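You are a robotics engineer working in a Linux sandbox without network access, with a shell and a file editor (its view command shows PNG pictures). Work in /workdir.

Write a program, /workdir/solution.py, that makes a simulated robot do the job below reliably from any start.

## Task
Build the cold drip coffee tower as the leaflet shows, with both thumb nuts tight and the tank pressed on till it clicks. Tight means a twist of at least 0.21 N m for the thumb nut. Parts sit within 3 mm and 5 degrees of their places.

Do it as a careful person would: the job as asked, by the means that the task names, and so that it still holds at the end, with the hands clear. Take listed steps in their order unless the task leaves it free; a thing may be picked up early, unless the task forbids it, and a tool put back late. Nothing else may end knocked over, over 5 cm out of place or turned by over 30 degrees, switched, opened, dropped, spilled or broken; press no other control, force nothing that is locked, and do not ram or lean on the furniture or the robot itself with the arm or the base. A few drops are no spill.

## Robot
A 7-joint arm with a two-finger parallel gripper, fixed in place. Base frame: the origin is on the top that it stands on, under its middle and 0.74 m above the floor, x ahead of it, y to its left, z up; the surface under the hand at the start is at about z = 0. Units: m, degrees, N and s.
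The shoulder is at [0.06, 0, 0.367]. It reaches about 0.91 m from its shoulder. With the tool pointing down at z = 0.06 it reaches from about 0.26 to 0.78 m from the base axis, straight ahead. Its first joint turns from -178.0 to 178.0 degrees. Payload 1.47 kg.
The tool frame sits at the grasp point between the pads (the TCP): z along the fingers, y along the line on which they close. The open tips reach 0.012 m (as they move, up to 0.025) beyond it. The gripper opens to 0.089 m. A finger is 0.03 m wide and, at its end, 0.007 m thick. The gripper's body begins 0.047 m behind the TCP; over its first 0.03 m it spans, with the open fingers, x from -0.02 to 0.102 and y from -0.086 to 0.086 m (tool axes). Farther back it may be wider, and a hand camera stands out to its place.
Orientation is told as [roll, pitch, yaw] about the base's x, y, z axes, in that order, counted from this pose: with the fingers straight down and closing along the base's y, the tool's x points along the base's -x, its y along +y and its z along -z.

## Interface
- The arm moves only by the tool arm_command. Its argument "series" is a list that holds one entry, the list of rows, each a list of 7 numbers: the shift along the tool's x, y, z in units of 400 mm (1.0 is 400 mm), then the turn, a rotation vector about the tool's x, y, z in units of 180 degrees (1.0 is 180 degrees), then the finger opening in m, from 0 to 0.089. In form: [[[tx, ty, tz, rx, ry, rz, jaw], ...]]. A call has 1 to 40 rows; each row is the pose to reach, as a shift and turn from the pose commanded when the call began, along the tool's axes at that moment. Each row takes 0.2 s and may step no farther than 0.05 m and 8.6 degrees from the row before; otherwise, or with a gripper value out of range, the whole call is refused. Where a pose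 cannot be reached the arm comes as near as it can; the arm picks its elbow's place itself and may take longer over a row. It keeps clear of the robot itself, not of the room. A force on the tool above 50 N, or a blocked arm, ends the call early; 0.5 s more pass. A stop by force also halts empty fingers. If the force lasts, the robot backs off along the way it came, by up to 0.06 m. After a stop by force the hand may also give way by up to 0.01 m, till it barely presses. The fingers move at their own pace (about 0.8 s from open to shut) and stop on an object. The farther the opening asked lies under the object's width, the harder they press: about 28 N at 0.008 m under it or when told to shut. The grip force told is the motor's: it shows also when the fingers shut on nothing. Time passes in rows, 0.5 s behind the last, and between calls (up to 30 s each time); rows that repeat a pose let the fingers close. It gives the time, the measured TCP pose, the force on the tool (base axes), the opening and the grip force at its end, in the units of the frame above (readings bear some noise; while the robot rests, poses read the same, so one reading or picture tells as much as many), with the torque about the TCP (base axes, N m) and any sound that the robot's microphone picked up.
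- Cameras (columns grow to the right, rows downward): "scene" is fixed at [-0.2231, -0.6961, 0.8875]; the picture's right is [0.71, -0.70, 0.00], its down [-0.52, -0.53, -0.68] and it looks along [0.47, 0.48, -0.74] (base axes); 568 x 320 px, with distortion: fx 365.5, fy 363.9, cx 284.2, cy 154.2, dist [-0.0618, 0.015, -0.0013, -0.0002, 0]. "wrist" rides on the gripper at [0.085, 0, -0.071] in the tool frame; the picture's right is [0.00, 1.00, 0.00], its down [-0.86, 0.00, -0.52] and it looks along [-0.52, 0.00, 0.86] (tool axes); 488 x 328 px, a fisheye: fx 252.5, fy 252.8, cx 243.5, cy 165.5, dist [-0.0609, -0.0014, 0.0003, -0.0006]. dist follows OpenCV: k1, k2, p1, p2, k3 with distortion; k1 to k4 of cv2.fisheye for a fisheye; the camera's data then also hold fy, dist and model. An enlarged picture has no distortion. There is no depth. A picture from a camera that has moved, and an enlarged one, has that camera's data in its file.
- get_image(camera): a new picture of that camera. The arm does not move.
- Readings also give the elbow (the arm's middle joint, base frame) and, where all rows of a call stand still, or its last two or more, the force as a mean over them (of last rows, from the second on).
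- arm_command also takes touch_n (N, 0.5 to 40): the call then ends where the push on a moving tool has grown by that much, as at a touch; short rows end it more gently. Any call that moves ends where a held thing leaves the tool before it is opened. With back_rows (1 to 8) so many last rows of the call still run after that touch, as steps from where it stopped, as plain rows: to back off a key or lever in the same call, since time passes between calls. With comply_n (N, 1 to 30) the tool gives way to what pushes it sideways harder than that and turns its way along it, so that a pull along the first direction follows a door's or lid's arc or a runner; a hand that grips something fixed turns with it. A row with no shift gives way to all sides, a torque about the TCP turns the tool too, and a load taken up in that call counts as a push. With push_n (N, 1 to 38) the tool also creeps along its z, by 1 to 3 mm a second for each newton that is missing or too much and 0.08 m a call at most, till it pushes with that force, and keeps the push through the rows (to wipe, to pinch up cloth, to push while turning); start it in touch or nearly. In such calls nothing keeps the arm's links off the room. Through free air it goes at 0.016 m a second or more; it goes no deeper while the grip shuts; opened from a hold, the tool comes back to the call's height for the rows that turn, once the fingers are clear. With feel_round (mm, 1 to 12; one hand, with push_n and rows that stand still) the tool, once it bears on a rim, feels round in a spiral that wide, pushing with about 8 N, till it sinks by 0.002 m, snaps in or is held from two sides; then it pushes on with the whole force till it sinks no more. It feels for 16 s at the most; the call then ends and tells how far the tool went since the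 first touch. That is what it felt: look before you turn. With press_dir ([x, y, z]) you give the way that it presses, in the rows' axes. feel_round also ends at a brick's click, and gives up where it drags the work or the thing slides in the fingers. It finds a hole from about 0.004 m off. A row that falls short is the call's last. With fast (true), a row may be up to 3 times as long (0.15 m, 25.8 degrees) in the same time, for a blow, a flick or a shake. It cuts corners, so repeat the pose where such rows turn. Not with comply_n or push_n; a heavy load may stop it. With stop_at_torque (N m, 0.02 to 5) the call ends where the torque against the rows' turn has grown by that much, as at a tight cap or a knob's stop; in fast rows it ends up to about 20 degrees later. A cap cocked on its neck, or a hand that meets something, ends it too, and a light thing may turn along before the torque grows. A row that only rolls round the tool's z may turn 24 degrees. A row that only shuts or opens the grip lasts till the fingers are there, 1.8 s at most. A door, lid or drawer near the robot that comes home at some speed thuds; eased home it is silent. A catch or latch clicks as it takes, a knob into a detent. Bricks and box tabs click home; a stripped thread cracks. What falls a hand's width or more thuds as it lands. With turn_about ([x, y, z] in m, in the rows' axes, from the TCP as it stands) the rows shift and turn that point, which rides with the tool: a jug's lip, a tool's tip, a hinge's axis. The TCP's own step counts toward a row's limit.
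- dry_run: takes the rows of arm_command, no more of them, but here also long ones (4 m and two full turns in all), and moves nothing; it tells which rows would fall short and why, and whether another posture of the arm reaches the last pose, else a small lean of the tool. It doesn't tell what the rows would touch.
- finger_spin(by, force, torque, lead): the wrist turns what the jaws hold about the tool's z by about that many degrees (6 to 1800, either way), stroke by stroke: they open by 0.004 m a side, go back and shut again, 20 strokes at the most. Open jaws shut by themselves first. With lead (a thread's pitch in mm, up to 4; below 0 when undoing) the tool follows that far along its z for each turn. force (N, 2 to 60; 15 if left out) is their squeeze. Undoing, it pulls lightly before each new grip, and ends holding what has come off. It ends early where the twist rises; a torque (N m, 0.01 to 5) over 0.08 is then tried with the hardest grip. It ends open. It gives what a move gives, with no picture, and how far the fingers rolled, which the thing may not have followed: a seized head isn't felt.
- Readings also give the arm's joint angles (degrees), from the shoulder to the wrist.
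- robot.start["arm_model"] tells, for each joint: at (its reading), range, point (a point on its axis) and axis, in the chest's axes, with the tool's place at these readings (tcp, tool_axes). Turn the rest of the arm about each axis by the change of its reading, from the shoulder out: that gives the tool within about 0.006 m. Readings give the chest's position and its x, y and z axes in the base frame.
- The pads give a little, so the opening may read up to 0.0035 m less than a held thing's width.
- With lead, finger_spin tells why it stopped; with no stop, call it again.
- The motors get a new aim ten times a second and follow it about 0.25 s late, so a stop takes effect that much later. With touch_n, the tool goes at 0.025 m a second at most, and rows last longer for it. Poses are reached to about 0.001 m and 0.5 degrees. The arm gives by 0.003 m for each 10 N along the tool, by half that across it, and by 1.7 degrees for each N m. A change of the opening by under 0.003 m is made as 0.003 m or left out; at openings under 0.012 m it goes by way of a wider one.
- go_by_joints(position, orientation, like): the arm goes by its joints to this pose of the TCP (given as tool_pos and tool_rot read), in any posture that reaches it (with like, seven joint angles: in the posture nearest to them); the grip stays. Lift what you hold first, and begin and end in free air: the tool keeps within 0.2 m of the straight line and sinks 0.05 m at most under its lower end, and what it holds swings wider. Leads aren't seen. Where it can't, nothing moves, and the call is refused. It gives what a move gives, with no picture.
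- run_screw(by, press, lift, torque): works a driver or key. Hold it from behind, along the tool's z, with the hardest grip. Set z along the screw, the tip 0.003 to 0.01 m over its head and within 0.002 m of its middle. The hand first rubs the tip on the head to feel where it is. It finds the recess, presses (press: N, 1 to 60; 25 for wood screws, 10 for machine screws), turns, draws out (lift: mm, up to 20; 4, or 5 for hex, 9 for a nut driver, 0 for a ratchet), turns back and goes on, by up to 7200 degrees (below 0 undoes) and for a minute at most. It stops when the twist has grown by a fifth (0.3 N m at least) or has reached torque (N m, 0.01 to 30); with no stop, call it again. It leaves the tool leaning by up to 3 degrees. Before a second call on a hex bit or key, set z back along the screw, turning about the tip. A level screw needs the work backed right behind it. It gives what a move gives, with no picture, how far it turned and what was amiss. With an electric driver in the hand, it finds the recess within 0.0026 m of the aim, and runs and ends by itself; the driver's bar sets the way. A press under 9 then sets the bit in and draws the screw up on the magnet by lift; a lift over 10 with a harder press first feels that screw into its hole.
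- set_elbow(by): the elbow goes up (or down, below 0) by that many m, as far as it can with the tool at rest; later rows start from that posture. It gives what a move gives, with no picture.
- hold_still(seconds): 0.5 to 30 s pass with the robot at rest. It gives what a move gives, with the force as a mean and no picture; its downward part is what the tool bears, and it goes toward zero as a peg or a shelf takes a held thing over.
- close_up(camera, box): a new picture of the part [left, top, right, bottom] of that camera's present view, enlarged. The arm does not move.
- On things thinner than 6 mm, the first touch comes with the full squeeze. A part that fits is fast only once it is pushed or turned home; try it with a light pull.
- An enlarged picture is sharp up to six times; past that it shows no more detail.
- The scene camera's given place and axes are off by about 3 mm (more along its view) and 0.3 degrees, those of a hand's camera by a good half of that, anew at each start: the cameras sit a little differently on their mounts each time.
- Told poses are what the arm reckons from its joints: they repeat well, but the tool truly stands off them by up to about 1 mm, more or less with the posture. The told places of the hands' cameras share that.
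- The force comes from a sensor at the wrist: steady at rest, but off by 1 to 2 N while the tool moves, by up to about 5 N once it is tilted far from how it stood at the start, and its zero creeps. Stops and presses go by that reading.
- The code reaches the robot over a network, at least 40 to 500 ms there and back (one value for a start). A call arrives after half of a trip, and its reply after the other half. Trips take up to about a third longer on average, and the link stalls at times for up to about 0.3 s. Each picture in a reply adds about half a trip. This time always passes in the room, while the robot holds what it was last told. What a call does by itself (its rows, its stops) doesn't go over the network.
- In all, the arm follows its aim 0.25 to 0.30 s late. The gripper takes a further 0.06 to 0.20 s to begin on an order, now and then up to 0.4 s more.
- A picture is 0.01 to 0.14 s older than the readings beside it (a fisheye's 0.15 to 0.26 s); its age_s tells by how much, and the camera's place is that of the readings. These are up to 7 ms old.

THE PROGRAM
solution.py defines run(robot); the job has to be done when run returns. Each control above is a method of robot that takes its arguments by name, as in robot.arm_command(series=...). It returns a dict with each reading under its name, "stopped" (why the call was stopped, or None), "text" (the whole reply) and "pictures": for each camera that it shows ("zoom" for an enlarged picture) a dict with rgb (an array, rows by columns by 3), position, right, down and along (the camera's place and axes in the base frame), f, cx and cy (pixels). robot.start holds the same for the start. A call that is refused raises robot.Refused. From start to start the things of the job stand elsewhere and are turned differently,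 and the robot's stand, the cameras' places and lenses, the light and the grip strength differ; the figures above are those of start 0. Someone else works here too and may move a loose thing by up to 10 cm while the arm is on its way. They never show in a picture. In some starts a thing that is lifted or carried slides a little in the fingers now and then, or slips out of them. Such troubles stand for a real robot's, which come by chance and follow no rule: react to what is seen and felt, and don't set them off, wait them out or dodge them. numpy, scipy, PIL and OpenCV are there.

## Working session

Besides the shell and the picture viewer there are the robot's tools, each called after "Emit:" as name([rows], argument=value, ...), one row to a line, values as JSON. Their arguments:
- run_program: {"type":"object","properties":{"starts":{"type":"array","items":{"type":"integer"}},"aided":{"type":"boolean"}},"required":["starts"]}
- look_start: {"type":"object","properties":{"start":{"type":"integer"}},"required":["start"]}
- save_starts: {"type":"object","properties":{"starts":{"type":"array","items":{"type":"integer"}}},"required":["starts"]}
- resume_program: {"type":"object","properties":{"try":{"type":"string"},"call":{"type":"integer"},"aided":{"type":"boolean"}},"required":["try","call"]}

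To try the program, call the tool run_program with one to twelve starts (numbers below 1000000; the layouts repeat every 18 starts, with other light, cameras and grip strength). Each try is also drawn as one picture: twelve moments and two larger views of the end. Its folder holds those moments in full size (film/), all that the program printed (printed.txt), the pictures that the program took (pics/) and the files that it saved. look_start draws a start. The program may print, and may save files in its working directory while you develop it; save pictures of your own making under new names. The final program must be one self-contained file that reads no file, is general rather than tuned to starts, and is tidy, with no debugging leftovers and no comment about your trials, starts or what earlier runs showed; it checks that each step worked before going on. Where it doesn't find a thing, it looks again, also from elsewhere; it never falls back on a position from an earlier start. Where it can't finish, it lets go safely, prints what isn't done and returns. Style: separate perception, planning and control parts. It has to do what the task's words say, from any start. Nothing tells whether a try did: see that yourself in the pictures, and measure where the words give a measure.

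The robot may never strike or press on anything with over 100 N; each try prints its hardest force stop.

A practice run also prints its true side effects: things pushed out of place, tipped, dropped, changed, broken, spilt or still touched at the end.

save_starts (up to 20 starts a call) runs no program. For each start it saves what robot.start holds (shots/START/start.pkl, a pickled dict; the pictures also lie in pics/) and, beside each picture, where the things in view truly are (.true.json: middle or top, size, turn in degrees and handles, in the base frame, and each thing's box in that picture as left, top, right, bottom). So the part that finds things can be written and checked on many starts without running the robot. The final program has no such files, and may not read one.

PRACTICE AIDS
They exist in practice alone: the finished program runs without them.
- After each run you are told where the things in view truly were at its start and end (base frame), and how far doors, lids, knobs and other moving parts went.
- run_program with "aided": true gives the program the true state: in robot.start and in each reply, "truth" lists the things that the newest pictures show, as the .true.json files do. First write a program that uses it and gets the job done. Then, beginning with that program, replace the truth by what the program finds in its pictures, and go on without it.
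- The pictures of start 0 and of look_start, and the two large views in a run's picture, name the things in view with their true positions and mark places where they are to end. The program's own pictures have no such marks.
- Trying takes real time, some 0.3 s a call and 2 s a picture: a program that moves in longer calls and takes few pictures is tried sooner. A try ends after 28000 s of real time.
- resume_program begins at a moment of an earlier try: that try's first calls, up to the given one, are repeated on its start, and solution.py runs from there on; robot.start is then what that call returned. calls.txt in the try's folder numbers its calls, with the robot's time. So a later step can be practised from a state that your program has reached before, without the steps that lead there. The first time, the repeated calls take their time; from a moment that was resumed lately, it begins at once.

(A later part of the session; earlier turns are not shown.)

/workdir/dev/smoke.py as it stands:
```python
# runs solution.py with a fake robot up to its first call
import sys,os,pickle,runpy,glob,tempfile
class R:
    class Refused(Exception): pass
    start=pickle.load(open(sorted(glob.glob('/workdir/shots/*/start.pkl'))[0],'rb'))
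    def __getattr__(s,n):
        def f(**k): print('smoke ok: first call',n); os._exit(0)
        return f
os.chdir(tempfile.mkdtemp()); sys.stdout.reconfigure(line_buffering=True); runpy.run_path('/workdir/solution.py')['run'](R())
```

```bash
cd /workdir; grep '^#' runs/037_start187/log.txt | sed -n '/STEP 9/,$p' | grep -v 'guess\|fit_held\|tipped\|sight_seat\|in hand' | cut -c1-210 | head -90
```

```text
# === STEP 9 collar call 575
# move 0.1s collar [547.0, 180.3, 4.0] t0.0 y0.0 hold 0 room 50.1 spot None
# d186 _sight w1.46 ev0.99 len0.16 d [1.0, 1.1, -1.1] 0.0deg collar [548.0, 181.4, 2.9] t0.0 y-165.0  TRUE [('rod collar', [0.55, 0.181, 0.004], 0)]
# d187 _sight w1.41 ev0.96 len0.16 d [0.7, 1.1, -1.7] 0.0deg collar [547.7, 181.4, 2.3] t0.0 y-165.0  TRUE [('rod collar', [0.55, 0.181, 0.004], 0)]
# d188 _gripped w1.15 ev0.95 len0.12 d [1.5, 0.5, -0.0] 0.0deg collar [549.2, 181.7, 4.0] t0.0 y-165.0  TRUE [('rod collar', [0.551, 0.181, 0.004], 0)]
# insert True [0.9, -0.0, -0.1]
# d202 sits_right w1.42 ev0.98 len0.10 d [-0.3, -0.1, -1.5] 0.0deg collar [348.5, -145.0, 225.0] t0.0 y24.7  TRUE [('rod collar', [0.349, -0.146, 0.226], 0)]
# === STEP 10 collar call 617
# move 3.6s collar [840.6, 72.7, 4.0] t0.0 y-0.0 hold 3 room 43.0 spot None
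# d203 _sight w1.47 ev0.98 len0.16 d [0.4, 1.0, -2.5] 0.0deg collar [841.0, 73.7, 1.5] t0.0 y30.0  TRUE [('rod collar', [0.844, 0.072, 0.004], 0)]
# d204 _sight w1.43 ev0.95 len0.16 d [0.4, 0.9, -2.4] 0.0deg collar [841.0, 73.6, 1.6] t0.0 y30.0  TRUE [('rod collar', [0.844, 0.072, 0.004], 0)]
# RECOVER Astray the fingers did not close on the collar
# d206 identify 0.6s [844.0, 76.0, 4.0] collar [843.8, 75.0, 3.4] t0.0 y-0.0 ev0.00
# move 2.7s collar [843.8, 75.0, 4.0] t0.0 y-0.0 hold 3 room 31.5 spot None
# d207 _sight w1.46 ev0.97 len0.16 d [-0.3, 0.8, -0.9] 0.0deg collar [843.5, 75.8, 3.1] t0.0 y-15.0  TRUE [('rod collar', [0.847, 0.074, 0.004], 0)]
# d208 _sight w1.46 ev0.97 len0.16 d [0.7, 0.5, -2.8] 0.0deg collar [844.5, 75.5, 1.2] t0.0 y-15.0  TRUE [('rod collar', [0.847, 0.074, 0.004], 0)]
# RECOVER Astray the fingers did not close on the collar
# d210 identify 0.6s [849.0, 79.0, 4.0] collar [847.7, 77.5, 3.8] t0.0 y-0.0 ev0.00
# move 2.4s collar [847.7, 77.5, 4.0] t0.0 y-0.0 hold 4 room 60.0 spot None
# d211 _sight w1.46 ev0.98 len0.15 d [0.5, 0.7, -1.7] 0.0deg collar [848.2, 78.2, 2.3] t0.0 y-180.0  TRUE [('rod collar', [0.851, 0.077, 0.004], 0)]
# d212 _sight w1.44 ev0.98 len0.15 d [0.4, 0.7, -2.4] 0.0deg collar [848.1, 78.2, 1.6] t0.0 y-180.0  TRUE [('rod collar', [0.851, 0.077, 0.004], 0)]
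# RECOVER Astray the fingers did not close on the collar
# d214 identify 0.6s [854.0, 78.0, 4.0] collar [853.1, 77.3, 3.4] t0.0 y0.0 ev0.00
# move 10.2s collar [853.1, 77.3, 4.0] t0.0 y0.0 hold F24/30 room 32.1 spot collar [600.0, 260.0, 4.0] t0.0 y115.7
# d215 _sight w1.45 ev0.97 len0.16 d [-0.8, -0.3, -0.7] 0.0deg collar [852.3, 77.0, 3.3] t0.0 y30.0  TRUE [('rod collar', [0.856, 0.076, 0.004], 0)]
# d216 _sight w1.46 ev0.97 len0.16 d [0.3, 0.4, -2.8] 0.0deg collar [853.4, 77.7, 1.2] t0.0 y30.0  TRUE [('rod collar', [0.856, 0.076, 0.004], 0)]
# RECOVER Astray the fingers did not close on the collar
# d218 identify 0.7s [859.0, 80.0, 4.0] collar [858.0, 78.6, 3.5] t0.0 y-0.0 ev0.00
# move 11.8s collar [858.0, 78.6, 4.0] t0.0 y-0.0 hold F24/30 room 13.5 spot collar [600.0, 260.0, 4.0] t0.0 y115.7
# d219 _sight w1.46 ev0.97 len0.16 d [-0.7, 1.6, -0.8] 0.0deg collar [857.3, 80.2, 3.2] t0.0 y-15.0  TRUE [('rod collar', [0.861, 0.078, 0.004], 0)]
# d220 _sight w1.47 ev0.97 len0.16 d [0.8, 1.2, -3.3] 0.0deg collar [858.8, 79.8, 0.7] t0.0 y-15.0  TRUE [('rod collar', [0.861, 0.078, 0.004], 0)]
# move 0.2s collar [600.0, 260.0, 4.0] t0.0 y160.7 hold 0 room 60.0 spot None
# d231 _sight w1.47 ev0.98 len0.16 d [-0.3, 0.2, -1.4] 0.0deg collar [599.7, 260.2, 2.6] t0.0 y-154.3  TRUE [('rod collar', [0.602, 0.26, 0.004], 0)]
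# d232 _sight w1.33 ev0.89 len0.16 d [-0.7, 0.0, -2.4] 0.0deg collar [599.3, 260.0, 1.6] t0.0 y-154.3  TRUE [('rod collar', [0.602, 0.26, 0.004], 0)]
# d233 _gripped w1.17 ev0.94 len0.11 d [1.7, 0.8, -0.0] 0.0deg collar [600.7, 261.4, 4.0] t0.0 y-154.3  TRUE [('rod collar', [0.602, 0.26, 0.004], 0)]
# insert True [0.9, 0.6, 0.3]
# d247 sits_right w1.39 ev0.96 len0.11 d [-1.0, 0.2, -1.2] 0.0deg collar [475.6, -87.3, 224.8] t0.0 y24.4  TRUE [('rod collar', [0.476, -0.088, 0.226], 0)]
# === STEP 11 thumb nut call 807
# move 0.1s thumb nut [718.0, -15.5, 7.5] t0.0 y-0.0 hold 0 room 32.1 spot None
# d248 _sight w1.46 ev0.99 len0.18 d [0.8, 0.1, -0.8] 0.0deg thumb nut [718.8, -15.5, 6.7] t0.0 y180.0  TRUE [('thumb nut', [0.721, -0.016, 0.008], 0)]
# d249 _sight w1.33 ev0.87 len0.18 d [0.4, 0.1, -1.9] 0.0deg thumb nut [718.4, -15.4, 5.6] t0.0 y180.0  TRUE [('thumb nut', [0.721, -0.016, 0.008], 0)]
# d250 _gripped w1.29 ev0.84 len0.16 d [2.1, 0.6, -0.0] 0.0deg thumb nut [720.5, -15.1, 7.5] t0.0 y180.0  TRUE [('thumb nut', [0.721, -0.018, 0.008], 0)]
# insert True [1.0, 0.4, 8.4]
# d264 tighten w1.44 ev0.99 len0.18 d [-0.5, 0.1, -0.3] 0.0deg thumb nut [348.4, -145.0, 244.6] t0.0 y24.4  TRUE [('rod collar', [0.349, -0.146, 0.226], 0), ('thumb nut', [0.349, -0.146, 0.245], 0)]
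# d265 tighten w1.45 ev0.99 len0.18 d [-0.2, 0.0, -0.2] 0.0deg thumb nut [348.3, -145.0, 243.9] t0.0 y24.4  TRUE [('rod collar', [0.349, -0.146, 0.226], 0), ('thumb nut', [0.349, -0.146, 0.244], 0)]
# d266 tighten w1.46 ev0.99 len0.18 d [0.2, 0.1, 0.1] 0.0deg thumb nut [348.4, -144.9, 243.5] t0.0 y24.4  TRUE [('rod collar', [0.349, -0.146, 0.226], 0), ('thumb nut', [0.349, -0.146, 0.244], 0)]
# d267 tighten w1.45 ev0.99 len0.18 d [-0.1, 0.3, -0.0] 0.0deg thumb nut [348.3, -144.6, 243.0] t0.0 y24.4  TRUE [('rod collar', [0.349, -0.146, 0.226], 0), ('thumb nut', [0.349, -0.146, 0.243], 0)]
# d268 tighten w1.46 ev0.99 len0.18 d [0.1, -0.1, 0.1] 0.0deg thumb nut [348.4, -144.7, 242.6] t0.0 y24.4  TRUE [('rod collar', [0.349, -0.146, 0.226], 0), ('thumb nut', [0.349, -0.146, 0.243], 0)]
# d269 tighten w1.46 ev0.99 len0.18 d [-0.1, 0.0, -0.2] 0.0deg thumb nut [348.3, -144.7, 241.9] t0.0 y24.4  TRUE [('rod collar', [0.349, -0.146, 0.226], 0), ('thumb nut', [0.349, -0.146, 0.242], 0)]
# d270 tighten w1.45 ev0.98 len0.18 d [-0.2, -0.0, 0.1] 0.0deg thumb nut [348.1, -144.7, 241.5] t0.0 y24.4  TRUE [('rod collar', [0.349, -0.146, 0.226], 0), ('thumb nut', [0.349, -0.146, 0.242], 0)]
# d271 tighten w1.46 ev0.99 len0.18 d [-0.1, 0.1, -0.0] 0.0deg thumb nut [348.0, -144.7, 241.0] t0.0 y24.4  TRUE [('rod collar', [0.349, -0.146, 0.226], 0), ('thumb nut', [0.349, -0.146, 0.241], 0)]
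# d272 tighten w1.43 ev0.97 len0.18 d [0.3, -0.0, 0.2] 0.0deg thumb nut [348.3, -144.7, 240.7] t0.0 y24.4  TRUE [('rod collar', [0.349, -0.146, 0.226], 0), ('thumb nut', [0.349, -0.145, 0.241], 0)]
# d273 tighten w1.45 ev0.98 len0.18 d [-0.3, -0.0, -0.1] 0.0deg thumb nut [348.0, -144.7, 240.1] t0.0 y24.4  TRUE [('rod collar', [0.349, -0.146, 0.226], 0), ('thumb nut', [0.349, -0.145, 0.24], 0)]
# d274 tighten w1.46 ev0.99 len0.18 d [-0.1, 0.1, -0.1] 0.0deg thumb nut [347.9, -144.6, 239.6] t0.0 y24.4  TRUE [('rod collar', [0.349, -0.145, 0.226], 0), ('thumb nut', [0.349, -0.145, 0.24], 0)]
# d275 tighten w1.46 ev0.99 len0.18 d [0.1, 0.1, -0.0] 0.0deg thumb nut [348.0, -144.5, 239.1] t0.0 y24.4  TRUE [('rod collar', [0.349, -0.145, 0.226], 0), ('thumb nut', [0.349, -0.145, 0.239], 0)]
# d276 tighten w1.42 ev0.96 len0.18 d [0.1, -0.0, 0.0] 0.0deg thumb nut [348.1, -144.5, 238.6] t0.0 y24.4  TRUE [('rod collar', [0.349, -0.145, 0.226], 0), ('thumb nut', [0.349, -0.145, 0.239], 0)]
# d277 tighten w1.45 ev0.99 len0.18 d [-0.1, -0.1, 0.1] 0.0deg thumb nut [348.0, -144.6, 238.2] t0.0 y24.4  TRUE [('rod collar', [0.349, -0.145, 0.226], 0), ('thumb nut', [0.349, -0.145, 0.239], 0)]
# d278 tighten w1.45 ev0.99 len0.18 d [0.0, 0.1, 0.1] 0.0deg thumb nut [348.0, -144.5, 237.8] t0.0 y24.4  TRUE [('rod collar', [0.349, -0.145, 0.226], 0), ('thumb nut', [0.349, -0.145, 0.238], 0)]
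# d279 tighten w1.46 ev0.99 len0.18 d [-0.1, 0.1, -0.2] 0.0deg thumb nut [347.9, -144.4, 237.1] t0.0 y24.4  TRUE [('rod collar', [0.349, -0.145, 0.226], 0), ('thumb nut', [0.349, -0.145, 0.238], 0)]
# d280 sits_right w1.44 ev0.99 len0.18 d [-0.2, -0.1, -1.3] 0.0deg thumb nut [347.7, -144.5, 236.6] t0.0 y24.4  TRUE [('rod collar', [0.348, -0.146, 0.226], 0), ('thumb nut', [0.348, -0.145, 0.237], 0)]
# === STEP 12 thumb nut call 944
# move 0.1s thumb nut [668.5, 138.5, 17.5] t0.0 y-0.0 hold 0 room 18.9 spot None
# d281 _sight w1.48 ev0.99 len0.18 d [1.1, 0.4, -1.4] 0.0deg thumb nut [669.6, 138.8, 16.1] t0.0 y-165.0  TRUE [('thumb nut', [0.672, 0.138, 0.018], 0)]
# d282 _sight w1.46 ev0.98 len0.18 d [1.0, 0.5, -1.6] 0.0deg thumb nut [669.5, 139.0, 15.9] t0.0 y-165.0  TRUE [('thumb nut', [0.672, 0.138, 0.018], 0)]
# d283 _gripped w1.39 ev0.94 len0.15 d [1.7, 0.5, -0.0] 0.0deg thumb nut [671.1, 139.9, 17.5] t0.0 y-165.0  TRUE [('thumb nut', [0.672, 0.138, 0.018], 0)]
# FORCED DROP thumb nut [475.9, -88.2, 287.5] t0.1 y144.3
# !! _swing Trouble forced drop
# !! travel Trouble forced drop
# RECOVER Trouble forced drop
# d290 _look_at_seat REJECT ev0.44 len0.18 d [0.0, 0.0, 0.0] 0.0deg thumb nut [475.3, -88.0, 241.0] t0.0 y23.9  TRUE [('rod collar', [0.477, -0.089, 0.226], 0)]
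# d292 identify 1.4s [465.0, -64.0, 29.0] thumb nut [464.2, -65.7, 29.5] t180.0 y180.0 ev0.00
# move 6.6s thumb nut [464.2, -65.7, 29.5] t180.0 y180.0 hold F30/58 room 5.8 spot thumb nut [560.0, 260.0, 14.7] t90.0 y27.5
# d293 _sight w1.46 ev0.98 len0.24 d [0.5, 1.1, -0.9] 0.0deg thumb nut [464.6, -64.6, 28.6] t180.0 y-75.0  TRUE [('thumb nut', [0.467, -0.066, 0.03], 180)]
# d294 _sight w1.44 ev0.95 len0.24 d [1.0, 1.3, -0.2] 0.0deg thumb nut [465.2, -64.5, 29.3] t180.0 y-75.0  TRUE [('thumb nut', [0.467, -0.066, 0.03], 180)]
# d295 _gripped w1.43 ev0.98 len0.22 d [-0.0, -0.1, -0.0] 0.0deg thumb nut [464.9, -64.6, 29.5] t180.0 y-75.0  TRUE [('thumb nut', [0.466, -0.066, 0.03], 180)]
# !! go Trouble the arm was stopped: stopped in row 3: the held thing left the tool; the commanded pose is now the measured one
# RECOVER Trouble the arm was stopped: stopped in row 3: the held thing left the tool; the commanded pose is now the measured one
# d298 _look_at_seat REJECT ev0.47 len0.18 d [0.0, 0.0, 0.0] 0.0deg thumb nut [476.0, -89.1, 241.0] t0.0 y23.4  TRUE [('rod collar', [0.478, -0.09, 0.226], 0)]
# d300 identify 1.5s [461.0, -71.0, 30.0] thumb nut [461.3, -66.7, 36.4] t90.0 y86.8 ev0.00
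# move 1.4s thumb nut [461.3, -66.7, 36.7] t90.0 y86.8 hold F30/63 room 4.4 spot thumb nut [560.0, 260.0, 10.4] t0.0 y117.5
# d301 _sight REJECT ev0.00 len0.00 d [0.0, 0.0, 0.0] 0.0deg thumb nut [461.3, -66.7, 36.7] t90.0 y86.8  TRUE [('thumb nut', [0.463, -0.067, 0.037], 90)]
# RECOVER Astray the thumb nut is not where it was
# d302 _look_at_seat REJECT ev0.48 len0.18 d [0.0, 0.0, 0.0] 0.0deg thumb nut [475.9, -89.1, 241.0] t0.0 y23.4  TRUE [('rod collar', [0.478, -0.09, 0.226], 0)]
# d304 identify 1.4s [461.0, -71.0, 30.0] thumb nut [461.3, -66.3, 36.5] t90.0 y86.7 ev0.00
# move 1.5s thumb nut [461.3, -66.3, 36.7] t90.0 y86.7 hold F30/63 room 4.7 spot thumb nut [560.0, 260.0, 10.4] t0.0 y117.5
# d305 _sight REJECT ev0.00 len0.00 d [0.0, 0.0, 0.0] 0.0deg thumb nut [461.3, -66.3, 36.7] t90.0 y86.7  TRUE [('thumb nut', [0.463, -0.067, 0.037], 90)]
# RECOVER Astray the thumb nut is not where it was
# d306 _look_at_seat REJECT ev0.48 len0.18 d [0.0, 0.0, 0.0] 0.0deg thumb nut [476.0, -89.1, 241.0] t0.0 y23.5  TRUE [('rod collar', [0.478, -0.09, 0.226], 0)]
# d308 identify 3.3s [462.0, -71.0, 30.0] 
# d311 identify 1.5s [461.0, -61.0, 30.0] 
```

```bash
cd /workdir; ls; wc -l src/*; cat dev/build.sh
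```

```text
dev
pics
runs
shots
solution.py
src
start0
   205 src/00_head.py
   139 src/10_robot.py
   354 src/20_parts.py
   153 src/30_view.py
   207 src/32_fit.py
   203 src/35_detect.py
    52 src/40_camera.py
   368 src/50_plan.py
   128 src/70_arm.py
   167 src/75_scout.py
   219 src/80_hand.py
   213 src/85_fitter.py
   114 src/90_build.py
  2522 total
#!/bin/bash
# build.sh final | build.sh [LAST [RESUME_STATE]]
cd /workdir
if [ "$1" = final ]; then cat src/*.py > solution.py
else (cat src/*.py dev/logrobot.py dev/hook.py; echo "LAST=${1:-99}; RESUME='${2}'; DROPS=${DROPS:-0}") > solution.py; fi
python3 -c "import ast;ast.parse(open('solution.py').read())"; python3 -m pyflakes solution.py 2>/dev/null | head
python3 dev/smoke.py
```

```bash
cd /workdir; cat src/80_hand.py
```

```text
# ======================================================================================
# Control: taking parts and setting them down
# ======================================================================================

class Astray(Trouble):
    """A part is not where it was; it should be somewhere round a point."""

    def __init__(self, message, around):
        super().__init__(message)
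        self.around = around


class TowerShifted(Trouble):
    """The base is not where it was."""


class Hand:
    """Takes a part, keeps track of how it sits between the fingers, and lets go of it."""

    def __init__(self, arm, camera, planner):
        self.arm, self.camera, self.planner, self.world = arm, camera, planner, planner.world
        self.kind = self.hold = self.first_hold = self.seeming = self.origin = None
        self.way_out, self.free_level, self.in_sight = [], 0.0, True

    @property
    def part(self):
        return Thing(self.kind, self.arm.at @ inverse(self.hold.tool))

    @property
    def points(self):
        return load_points(self.kind, self.hold)

    def look(self, thing):
        return self.camera.zoom(thing.skin(0.01), 0.012)

    def _sight(self, move, views):
        """Adds a look at the part to the views, and gives the way's poses for where the part shows in them."""
        thing, way = move.thing, move.pick
        view = self.look(thing)
        if view is not None:
            slack, screens = PROPPED if thing.propped else SHIFTED, self.world.standing(thing)
            views.append(view)
            seen, _ = local_fit(Thing(thing.kind, way.at), views, slack, screens)
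            if len(views) > 1 and (seen is None or not borne_out(seen, [view], screens)):
                seen, _ = local_fit(Thing(thing.kind, way.at), [view], slack, screens)
            if seen is None and (move.drag is None or len(views) == 1):
                raise Astray(f"the {thing.kind.name} is not where it was", thing.middle)
            thing.at = self.world.grounded(seen or thing).at
        poses = [(thing.at if views else way.at) @ inverse(way.at) @ T for T in way.poses]
        if gap(poses[-1], way.poses[-1])[0] > np.clip(way.room - 0.001, 0.002, 0.008):
            raise Trouble(f"the {thing.kind.name} stands aside from where it was expected")
        return poses

    def _feel_to(self, target, thing, step):
        if self.arm.line(target, step, touch_n=5) and gap(self.arm.at, target)[0] > 0.003:
            raise Astray(f"the hand met something on its way to the {thing.kind.name}", thing.middle)

    def _approach(self, move):
        """Goes by sight down the way to the part, all but its last leg, and gives the pose where that ends."""
        views = []
        self.arm.set_jaw(move.pick.jaw)
        self.arm.travel(move.pick.joints, hand_points(move.pick.jaw)[::3])
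        poses = self._sight(move, views)
        self.way_out = poses[-2::-1]
        for target in poses[1:-1]:
            self._feel_to(target, move.thing, 0.04)
        self.planner.failed_grasps.append(poses[-1])
        poses = self._sight(move, views)
        if gap(self.arm.aim, poses[-2])[0] > 0.0015:
            self.arm.go(poses[-2])
        self.way_out = poses[-2::-1]
        return poses[-1]

    def _gripped(self, thing, hold, view):
        """Where the part is once the pads have shut on it: midway between them, and on the ground as before."""
        across, planned = self.arm.at[:3, 1] * (1, 1, 0), thing.at @ hold.tool
        centred = shifted(planned, across * (across @ (self.arm.at - planned)[:3, 3])) @ inverse(hold.shut.tool)
        part = self.world.grounded(Thing(thing.kind, centred))
        from_above = view is not None and angle_between(part.middle - view.eye, -Z) < 55
        return from_above and local_fit(part, [view], GRIPPED, self.world.standing())[0] or part

    def take(self, move):
        """Takes the part and lifts it clear."""
        thing, width = move.thing, move.hold.width
        self._feel_to(self._approach(move), thing, 0.003)
        self.arm.set_jaw(width - 0.012)
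        self.arm.rest()
        if not -0.006 < self.arm.opening - width < 0.005:
            self.arm.set_jaw(move.pick.jaw)
            raise Astray(f"the fingers did not close on the {thing.kind.name}", thing.middle)
        self.planner.failed_grasps.clear()
        self.world.loose.remove(thing)
        view = self.look(thing)
        part = self._gripped(thing, move.hold, view)
        self.hold = self.first_hold = Hold(width, inverse(part.at) @ self.arm.at)
        self.seeming = inverse(self.arm.at) @ (self._fit_slid(part, view)[0] or part).at
        self.kind, self.origin = thing.kind, move.pick
        self.withdraw()
        self.check()

    def drag(self, move):
        """Draws the part along under the tips of the shut fingers."""
        touching = self._approach(move)
        self.arm.set_jaw(0.0)
        if not self.arm.line(touching, 0.0015, touch_n=3):
            self.lower(touching[2, 3] - 0.007, slowly=0.007, touch=3)
        self.way_out, self.free_level = [], move.pick.poses[0][2, 3]
        self.arm.line(shifted(self.arm.aim, -Z * 0.002))
        self.arm.line(shifted(self.arm.aim, move.drag), 0.002, touch_n=12)
        self.planner.failed_grasps.clear()
        self.withdraw()

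    def withdraw(self):
        """Goes back up into free air, the way it came."""
        for target in self.way_out:
            if target[2, 3] > self.arm.at[2, 3] + 0.002:
                self.arm.go(target)
        self.arm.rise(self.free_level)
        self.way_out, self.free_level = [], 0.0

    def holds(self):
        return self.hold is not None and self.arm.opening > self.hold.width - 0.007

    def _fit_held(self, part, view):
        if not part.kind.round:
            return local_fit(part, [view], TURNED)
        return local_fit(part, [view], HELD, frame=pose(part.middle, turn_between(Z, part.middle - view.eye)))

    def _fit_slid(self, part, view):
        if not part.kind.round:
            return local_fit(part, [view], TIPPED)
        seeds = part, Thing(part.kind, shifted(part.at, -Z * 0.013))
        near, sunk = (local_fit(seed, [view], SLID, frame=self.arm.at) for seed in seeds)
        return sunk if sunk[1] > near[1] + 0.1 else near

    def _fit_tipped(self, part, view):
        """The part fitted with all freedoms. A shelf is also tried tipped far about the place where it is pinched."""
        pinch = self.arm.at @ pose(Z * apply(inverse(self.arm.at), part.middle)[2])
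        tips = [] if part.kind.round else [turn(axis, angle) for axis in (X, Y, Z) for angle in (-22, -11, 11, 22)]
        seeds = [part] + [Thing(part.kind, pinch @ pose(axes=tip) @ inverse(pinch) @ part.at) for tip in tips]
        return max((local_fit(seed, [view], TIPPED) for seed in seeds), key=lambda found: found[1])

    def check(self):
        """Looks how the part sits in the fingers by now.

        Depth is hard to tell. So the part counts as slid only where that fits the picture clearly better than
        both the place where it was gripped and the place where it seemed to be then."""
        view, part = self.look(self.part), self.part
        if not self.holds():
            raise Trouble(f"the {self.kind.name} slipped out of the fingers")
        if view is None:
            return
        (held, firm), (slid, loose) = self._fit_held(part, view), self._fit_slid(part, view)
        firm = max(firm, self._fit_held(Thing(self.kind, self.arm.at @ self.seeming), view)[1])
        seen = (slid if loose > firm + 0.11 else held) or slid or self._fit_tipped(part, view)[0]
        self.in_sight = seen is not None
        if self.in_sight and np.any(np.greater(gap(seen.at, part.at), (0.0005, 0.3))):
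            self.hold = Hold(self.hold.width, inverse(seen.at) @ self.arm.at)

    def sits_badly(self):
        shift, angle = gap(self.hold.tool, self.first_hold.tool)
        return shift > 0.006 or angle > 7 or not (self.in_sight or self.kind.round)

    def lower(self, level, slowly, touch=4):
        """Lowers the tool to level, the last stretch slowly, and tells whether it touched something before."""
        for aim, step in ((level + slowly, 0.04), (level, 0.0015)):
            drop = self.arm.aim[2, 3] - aim
            if drop > 0.002 and self.arm.line(shifted(self.arm.aim, -Z * drop), step, touch_n=touch):
                return True
        return False

    def let_go(self, jaw):
        """Opens the fingers and gives the part as it was left. From then on, withdrawing takes the fingers well over it."""
        part = self.part
        self.arm.set_jaw(jaw)
        self.kind = self.hold = None
        lowest = apply(self.arm.at, finger_points(0.0))[:, 2].min()
        self.free_level = self.arm.at[2, 3] + max(s.top for s in part.solids) + 0.025 - lowest
        return part

    def way_to(self, goal, top):
        """The way that brings the part to goal, or to just over it where the fingers reach lower than the part."""
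        for over in (0, 0.0015, 0.003):
            way = self.planner.place(self.part, shifted(goal, Z * over), self.hold, top)
            if way is not None:
                return way
        raise Trouble(f"the {self.kind.name} is not held so that it can be put in its place")

    def set_down(self, spot):
        """Stands the part on the table at spot."""
        way = self.way_to(spot, SPOT_TOP)
        self.arm.travel(way.joints, self.points)
        self.check()
        tool = way.at @ self.hold.tool
        self.arm.go(shifted(tool, Z * (way.poses[0][2, 3] - tool[2, 3])))
        self.way_out = [self.arm.aim]
        self.lower(tool[2, 3] - 0.012, slowly=0.024)
        self.world.admit([Thing(self.let_go(way.jaw).kind, way.at)])
        self.withdraw()

    def put_back(self):
        """Leaves the part where it was taken."""
        way = self.origin
        self.arm.travel(way.joints, self.points)
        self.way_out = way.poses[-2::-1]
        for target in way.poses[1:]:
            if self.arm.line(target, 0.005, touch_n=4):
                break
        self.world.loose.append(Thing(self.let_go(way.jaw).kind, way.at))
        self.withdraw()

    def empty(self):
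        """Sets down what it holds, and rises into free air."""
        self.withdraw()
        if self.holds():
            spot = self.planner.spot_for(self.part, self.hold)
            self.put_back() if spot is None else self.set_down(spot)
```

```bash
cd /workdir; cat src/35_detect.py; sed -n 200,354p src/20_parts.py
```

```text
# ======================================================================================
# Perception: finding things by their colours
# ======================================================================================

def materials(view, tint):
    """For each material, how much each pixel looks like it (0 to 1)."""
    levels = cv2.GaussianBlur(view.levels, (0, 0), np.clip(view.focal[0] / 800, 0.6, 1.5))
    red, yellow = np.moveaxis(-np.diff(levels, axis=2) - tint, 2, 0)
    off, green = np.hypot(red, yellow), yellow - red
    bare = levels[..., 1][(off < 0.05) & (view.rgb[..., 2] > 40)]
    light = levels[..., 1] - (max(4.7, np.percentile(bare, 60)) if bare.size > 2000 else 4.8)
    grey, lit = ramp(red, 0.38, 0.26) * ramp(yellow, 0.42, 0.3), ramp(light, -0.7, -0.4)
    brass = ramp(green, 0.28, 0.42) * ramp(yellow, 0.3, 0.5) * ramp(light, -1.9, -1.4)
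    sheen = cv2.GaussianBlur(np.clip(green - 0.4 * red, -0.08, 0.08), (0, 0), np.clip(view.focal[0] / 300, 0.8, 4))
    return {"anything": np.maximum(ramp(off, 0.07, 0.13), ramp(light, -1.3, -1.7)),
            "glass": ramp(sheen, 0.01, 0.036) * ramp(red, 0.2, 0.13) * lit,
            "white": ramp(red, 0.06, 0.11) * ramp(yellow, 0.03, 0.08) * grey * lit,
            "black": grey * ramp(light, -0.4, -0.7) * np.maximum(ramp(red, 0.01, 0.06), ramp(light, -0.9, -1.3)),
            "wood": ramp(red, 0.22, 0.35),
            "walnut": (ramp(red, 0.2, 0.36) * ramp(light, -0.2, -0.5)
                       * np.maximum(ramp(green, 0.06, -0.04), ramp(light, -1.5, -1.9))),
            "beech": ramp(red, 0.22, 0.33) * ramp(green, -0.02, 0.08) * ramp(light, -1.5, -1.1) * (1 - brass),
            "brass": brass,
            "amber": ramp(red, 0.08, 0.16) * ramp(yellow, 0.08, 0.16) * ramp(light, -1.7, -1.3)}


LAYERS, CELL = (0.003, 0.013, 0.025, 0.04, 0.055, 0.07, 0.1), 0.003


@lru_cache(maxsize=None)
def templates(kind, tilt):
    """For each turn of a part at that tilt: its pose, and kernels that weigh a material inside against outside."""
    found = []
    period = 360 if kind.round and not kind.reversible else 180
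    for yaw in [0] if kind.round and tilt % 180 == 0 else range(0, period, 20 if kind.stout else 10):
        thing = Thing(kind, pose(axes=turn(Z, yaw)) @ kind.resting(tilt))
        solids = [s.grown(0, 0.003) for s in thing.solids if s.material]
        half = CELL * (4.5 + np.abs(thing.skin(0.05)[:, :2]).max() // CELL)
        grid = ground_grid((-half, -half), (half, half), CELL) + (CELL / 2, CELL / 2, 0)
        kernels = {}
        for level, material in itertools.product(LAYERS, sorted({s.material for s in solids})):
            inside = np.min([s.distance(grid + Z * level) for s in solids if s.material == material], axis=0) < 0
            outside = np.abs(ndimage.distance_transform_edt(~inside) - 2.4) < 1.05
            if inside.sum() > 4:
                kernels[material, level] = np.float32(inside / inside.sum() - 0.7 * outside / outside.sum())
        found.append((thing.at, kernels))
    return found


class Finder:
    """Finds things within radius of a point on the table, from pictures of the wrist camera."""

    def __init__(self, world, views, around, radius, ruled_out=()):
        self.views = [copy(view) for view in views]
        corners = world.table.skin(2.0)
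        self.grid = ground_grid(np.maximum(around - radius - 0.1, corners.min(0)),
                                np.minimum(around + radius + 0.1, corners.max(0)), CELL).astype(float)
        self.region = np.linalg.norm((self.grid - around)[..., :2], axis=2) < radius
        self.region &= world.table.grown(-0.01, 1).distance(self.grid) < 0
        self.inland = world.table.grown(-0.04, 1).distance(self.grid) < 0
        for spot in ruled_out:
            self.region &= np.linalg.norm((self.grid - spot)[..., :2], axis=2) > 0.02
        self.grid[..., 2] = world.ground(self.grid)
        self.layers, self.screens = {}, []
        for view in self.views:
            view.free = view.open_pixels()
        self._hide(world.screens())

    def _hide(self, solids):
        self.screens += solids
        for view in self.views:
            view.paint(view.free, [s.grown(0.001, 0.001) for s in solids], 0)

    def _layer(self, material, level):
        """How much the views, taken together, show that material at that level over the ground."""
        if level not in self.layers:
            points, total = self.grid + Z * level, 0
            for view in self.views:
                weights = 1 / ((points - view.eye) ** 2).sum(-1).astype(np.float32) ** 2
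                pixels = view.project(points).astype(np.float32)
                images = [image * view.free for image in view.materials.values()] + [view.free]
                total += np.array([cv2.remap(image, pixels, None, cv2.INTER_LINEAR) for image in images]) * weights
            self.layers[level] = dict(zip(self.views[0].materials, total[:-1] / (total[-1] + 0.5)))
        return self.layers[level][material]

    def _unclaimed(self, thing):
        return min(s.distance(thing.middle) for s in self.screens) > 0.006

    def _seeds(self, kind, tilt, count):
        """The most likely poses of a part of that kind at that tilt, roughly."""
        turns = templates(kind, tilt)
        scores = np.array([np.mean([cv2.filter2D(self._layer(*key), -1, kernel, borderType=cv2.BORDER_CONSTANT)
                                    for key, kernel in kernels.items()], axis=0) for _, kernels in turns])
        best = scores.max(0) * self.region
        cells = np.argwhere((best == ndimage.maximum_filter(best, 9)) & (best > 0.08))
        seeds = (Thing(kind, shifted(turns[scores[:, i, j].argmax()][0], self.grid[i, j]))
                 for i, j in sorted(cells, key=lambda cell: -best[tuple(cell)]))
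        return list(itertools.islice(filter(self._unclaimed, seeds), count))

    def views_of(self, thing, count=4):
        """The nearest views that show thing."""
        points = thing.skin(0.03)
        shown = [view for view in self.views if view.inside(points).mean() > 0.3]
        return sorted(shown, key=lambda view: np.linalg.norm(view.eye - thing.middle))[:count]

    def _candidates(self, kind, tilts, count):
        """Seeds moved to where their colours end at their outlines, each with how well they do."""
        slack = (0.005, 0.005, 0.0003, 0, 0, 8)
        found = [fit(seed, self.views_of(seed), slack, (0.012, 0.005), colour_response, self.screens)
                 for tilt in tilts for seed in self._seeds(kind, tilt, count)]
        return [(thing, score) for thing, score in found if score > 0.2]

    def _gain(self, thing):
        """The area in square cm that the thing would explain, less the area that speaks against it."""
        solids, gains = [s for s in thing.solids if s.material], []
        for view in self.views_of(thing):
            cover = np.zeros(view.rgb.shape[:2], np.float32)
            view.paint(cover, solids, 1)
            like = np.max([view.materials[s.material] for s in solids], axis=0)
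            pixel = 100 * np.linalg.norm(view.eye - thing.middle) / view.focal[0]
            gains.append(((like - 0.4) * cover * view.free).sum() * pixel ** 2)
        return np.mean(gains) if gains else 0.0

    def _choose(self, kinds, pool, worth):
        """Takes the worthiest things from the pool, one for each of the kinds at most."""
        kinds, chosen = list(kinds), []
        while True:
            pool = [entry for entry in pool if entry[0].kind in kinds and self._unclaimed(entry[0])]
            worths = [worth(*entry) for entry in pool]
            if max(worths, default=0) <= 0:
                return chosen
            chosen.append(pool.pop(int(np.argmax(worths)))[0])
            kinds.remove(chosen[-1].kind)
            self._hide(chosen[-1].solids)

    def guess(self, kinds, toppled=False):
        """Where things of these kinds seem to be, by their colours.

        Unless they may have toppled, only parts that roll are looked for on their sides."""
        pool = []
        for kind in dict.fromkeys(kinds if self.views else []):
            tilts = kind.stances if toppled else [0, 90] if kind.rolls else [0]
            pool += self._candidates(kind, tilts, 3 + 2 * kinds.count(kind))
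        return self._choose(kinds, pool, lambda thing, score: self._gain(thing) * score ** 2
                            * (1.3 if thing.tilt < 5 else 1) - 0.03)

    def long_shots(self, kinds):
        """Where outlines alone suggest things of these kinds, however they lie. Small parts may show no better."""
        self.region &= self.inland
        pool = [entry for kind in dict.fromkeys(kinds) for entry in self._candidates(kind, kind.stances, 12)]
        return self._choose(2 * kinds, pool, lambda _, score: score - 0.25)

    def oddments(self, kinds):
        """Where anything at all lies on the bare table, in case it is a thing of these kinds."""
        self.region &= self.inland & ndimage.binary_erosion(self.grid[..., 2] == 0, iterations=4)
        return self.guess([SOMETHING] * (2 + len(kinds)))

    def _propped(self, thing):
        """Poses that look much like that of thing, but lean on something."""
        kind, sight = thing.kind, thing.middle - self.views[0].eye
        if kind.slender:
            leans = [pose(axes=turn(Z, bearing(thing.at[:3, 2]))) @ kind.resting(tilt) for tilt in (62, 73, 82, 98, 107, 118)]
        elif kind.round:
            leans = [pose(axes=turn(Z, yaw)) @ kind.resting(tilt) for tilt in (18, 45) for yaw in range(0, 360, 45)]
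        else:
            leans = [pose(Z * level, thing.at[:3, :3] @ turn(Y, pitch) @ turn(X, roll))
                     for level in (0.006, 0.016) for pitch in (0, 5, -5, 10, -10) for roll in (0, 15, -15)]
        for seed in (Thing(kind, at) for at in leans):
            middle = thing.middle + sight * (seed.middle[2] - thing.middle[2]) / sight[2]
            yield Thing(kind, shifted(seed.at, middle - seed.middle))

    def identify(self, kinds, guess, lenience):
        """The things of these kinds whose edges the views, being enlarged pictures of the guess, bear out.

        Lenience makes up for colours that show poorly."""
        def refined(thing, slack, first=()):
            thing = fit(thing, self.views, slack, (*first, 0.004, 0.0015), screens=self.screens)[0]
            return thing, evidence(thing, self.views, self.screens)[0]

        def worth(thing, _):
            share, length = evidence(thing, self.views, self.screens)
            if hidden(thing.middle + unit(thing.middle - eye) * 0.05, eye, self.screens[known:]):
                return 0
            pale = max(0, 0.7 - lenience - colour_share(thing, self.views, self.screens))
            if share - 0.5 * pale < convincing(thing.kind):
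                return 0
            return (share - 0.4) * length * (1.1 if thing.tilt < 5 else 1) - 0.035

        eye, known = self.views[0].eye, len(self.screens)
        seen, _ = local_fit(guess, self.views, SHIFTED, self.screens)
        pool = [(seen, 0)] if seen else []
        for kind in dict.fromkeys(kinds):
            matches = self._candidates(kind, kind.stances, 2)
            pool += [refined(thing, (0.002, 0.002, 0.0005, 0, 0, 3)) for thing, score in matches if score > 0.28]
            likeliest, score = max(matches, key=lambda match: match[1], default=(None, 0))
            matched = score > (0.6 if kind.stout else 0.4)
            may_lean = matched and (likeliest.tilt > 45 if kind.slender else kind.height < 0.031)
            if may_lean and not any(share > convincing(kind) + 0.17 for _, share in pool):
                slack = (0.003, 0.003, 0.001, 8, 8, 8) if kind.round else TIPPED
                pool += [refined(seed, slack, first) for seed in self._propped(likeliest) for first in ((), (0.005, 0.004))]
        return self._choose(kinds, pool, worth)
        return self.depth > self.proud + 0.012

    def seat(self, mate):
        return pose(apply(mate.at, (self.x, 0, mate.kind.height / 2)) + Z * (self.level - mate.kind.height / 2),
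                    turn(Z, bearing(mate.at[:3, 0])))


def on_rods(kind, level, proud=0.0):
    return [Step(kind, BASE, level, ROD_TOP - level, x, proud) for x in (-ROD_X, ROD_X)]


STEPS = [*on_rods(LONG_SLEEVE, PLATE_TOP),
         Step(CARAFE, BASE, PLATE_TOP, 0.006),
         Step(WIDE_SHELF, BASE, 0.127, ROD_TOP - 0.127),
         Step(CUP, WIDE_SHELF, -0.018, 0.028),
         Step(FILTER, CUP, 0.004, 0.062),
         *on_rods(SHORT_SLEEVE, 0.137),
         Step(SMALL_SHELF, BASE, 0.212, ROD_TOP - 0.212),
         *on_rods(COLLAR, 0.222),
         *on_rods(NUT, 0.230, proud=0.007),
         Step(VALVE, SMALL_SHELF, -0.01, 0.02),
         Step(TANK, VALVE, 0.031, 0.009, proud=0.002),
         Step(LID, TANK, 0.074, 0.006)]
PARTS = [step.kind for step in STEPS]


@dataclass(eq=False)
class Thing:
    kind: Kind
    at: np.ndarray

    @property
    def solids(self):
        return [s.moved(self.at) for s in self.kind.solids]

    @property
    def middle(self):
        return apply(self.at, Z * self.kind.height / 2)

    @property
    def tilt(self):
        return angle_between(self.at[:3, 2], Z)

    @property
    def propped(self):
        return min(abs(self.tilt - tilt) for tilt in (0, 90, 180)) > 2.5

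    def skin(self, step):
        return np.vstack([s.skin(step) for s in self.solids])

    def levelled(self):
        """A round part that lies or leans, turned about its own axis till its y axis is level."""
        axis = self.at[:3, 2]
        if abs(axis[2]) > 0.95 or not self.kind.round:
            return self
        level = unit(np.cross(Z, axis))
        return Thing(self.kind, pose(self.at[:3, 3], np.column_stack([np.cross(level, axis), level, axis])))

    def fetching_holds(self, leans):
        """Holds that keep the pads over the ground that it rests on: across a waist, or end to end.

        Where it lies, shallow holds follow the deep ones."""
        kind, at, floor = self.kind, self.levelled().at, self.skin(0.004)[:, 2].min()
        yaws = (-90, 90) if abs(at[2, 2]) <= 0.95 else (-90,)
        grips = [(*waist, yaw) for waist in kind.waists for yaw in yaws]
        if abs(self.tilt - 90) < 8 and kind.height < OPEN - 0.008:
            grips += [(kind.height, kind.height / 2, yaw) for yaw in (0, 180)]
        holds = list(kind.fetching)
        for depth, lean, (width, level, yaw) in itertools.product((0.018, 0.005)[:1 + (self.tilt > 45)], leans, grips):
            point = apply(at, Z * level)
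            over = pose(point * (1, 1, 0), turn(Z, bearing(at[:3, 1]) + yaw))
            holds.append(Hold(width, inverse(at) @ over @ tip_hold(width, max(floor + 0.0015, point[2] - depth), lean).tool))
        return holds


@dataclass
class World:
    """What is known of the room. Boards are low and may carry parts; fixtures are all else that stands there.

    Up to the level unknown, anything may stand anywhere on the table."""
    table: Solid = None
    unknown: float = 0.27
    fixtures: list = field(default_factory=list)
    boards: list = field(default_factory=list)
    base: Thing = None
    loose: list = field(default_factory=list)
    built: list = field(default_factory=list)

    def standing(self, without=None):
        things = [t for t in [self.base] + self.loose + self.built if t is not None and t is not without]
        return self.fixtures + [s for thing in things for s in thing.solids]

    def solids(self, without=None):
        depth, width, _ = self.table.half
        walls = [box((depth, depth + 1), (-2, 2), (0, 3)), box((-2, 2), (width, width + 1), (0, 3)),
                 box((-2, 2), (-width - 1, -width), (0, 3))]
        return [wall.moved(self.table.at) for wall in walls] + self.standing(without)

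    def screens(self):
        """What hides missing parts in pictures. The base's plate does so only for those of its own wood."""
        if self.base is None or any(s.material == "walnut" for kind in self.missing() for s in kind.solids):
            return STAND + self.standing()
        return STAND + self.standing(without=self.base) + self.base.solids[1:]

    def shunned(self):
        """What the arm keeps away from on its longer ways."""
        return self.solids() + [self.table.grown(0, self.unknown)]

    def board_solids(self):
        solids = [s for board in self.boards for s in board.solids]
        return solids + [peg.moved(board.at) for board in self.boards if board.kind is PEG_BOARD for peg in PEGS]

    def ground(self, points):
        """The level at which a part rests over each point."""
        level = np.zeros(points.shape[:-1])
        for board in filter(None, self.boards + [self.base]):
            over = (np.abs(apply(inverse(board.at), points)[..., :2]) < board.kind.solids[0].half[:2]).all(-1)
            level = np.where(over, board.kind.deck, level)
        return level

    def grounded(self, thing):
        """The thing set exactly on the ground, if it is near it."""
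        over = thing.skin(0.004)[:, 2].min() - self.ground(thing.middle)
        return Thing(thing.kind, shifted(thing.at, -Z * over * (abs(over) < 0.003)))

    def in_tower(self, thing):
        """Whether thing sits on one of the rods, or in the middle between them."""
        place = apply(inverse(self.base.at), thing.middle)
        return min(np.hypot(place[0] - x, place[1]) for x in (-ROD_X, 0, ROD_X)) < 0.015

    def loose_of(self, kind):
        return [thing for thing in self.loose if thing.kind is kind]

    def mate(self, step):
        return next(thing for thing in [self.base] + self.built if thing.kind is step.mate)

    def missing(self):
        """The kinds of the parts whose whereabouts are not known."""
        kinds = list(PARTS)
        for thing in self.built + self.loose:
            if thing.kind in kinds:
                kinds.remove(thing.kind)
        return kinds

    def admit(self, things):
        """Enters things as loose, as far as parts of their kinds are missing."""
        for thing in things:
            if thing.kind in self.missing():
                self.loose.append(self.grounded(thing))

    def move_tower(self, at):
        """Slides the base over the table to a new pose, with all that is built on it."""
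        change = shifted(at, Z * (self.base.at - at)[2, 3]) @ inverse(self.base.at)
        for thing in [self.base] + self.built:
            thing.at = change @ thing.at
```

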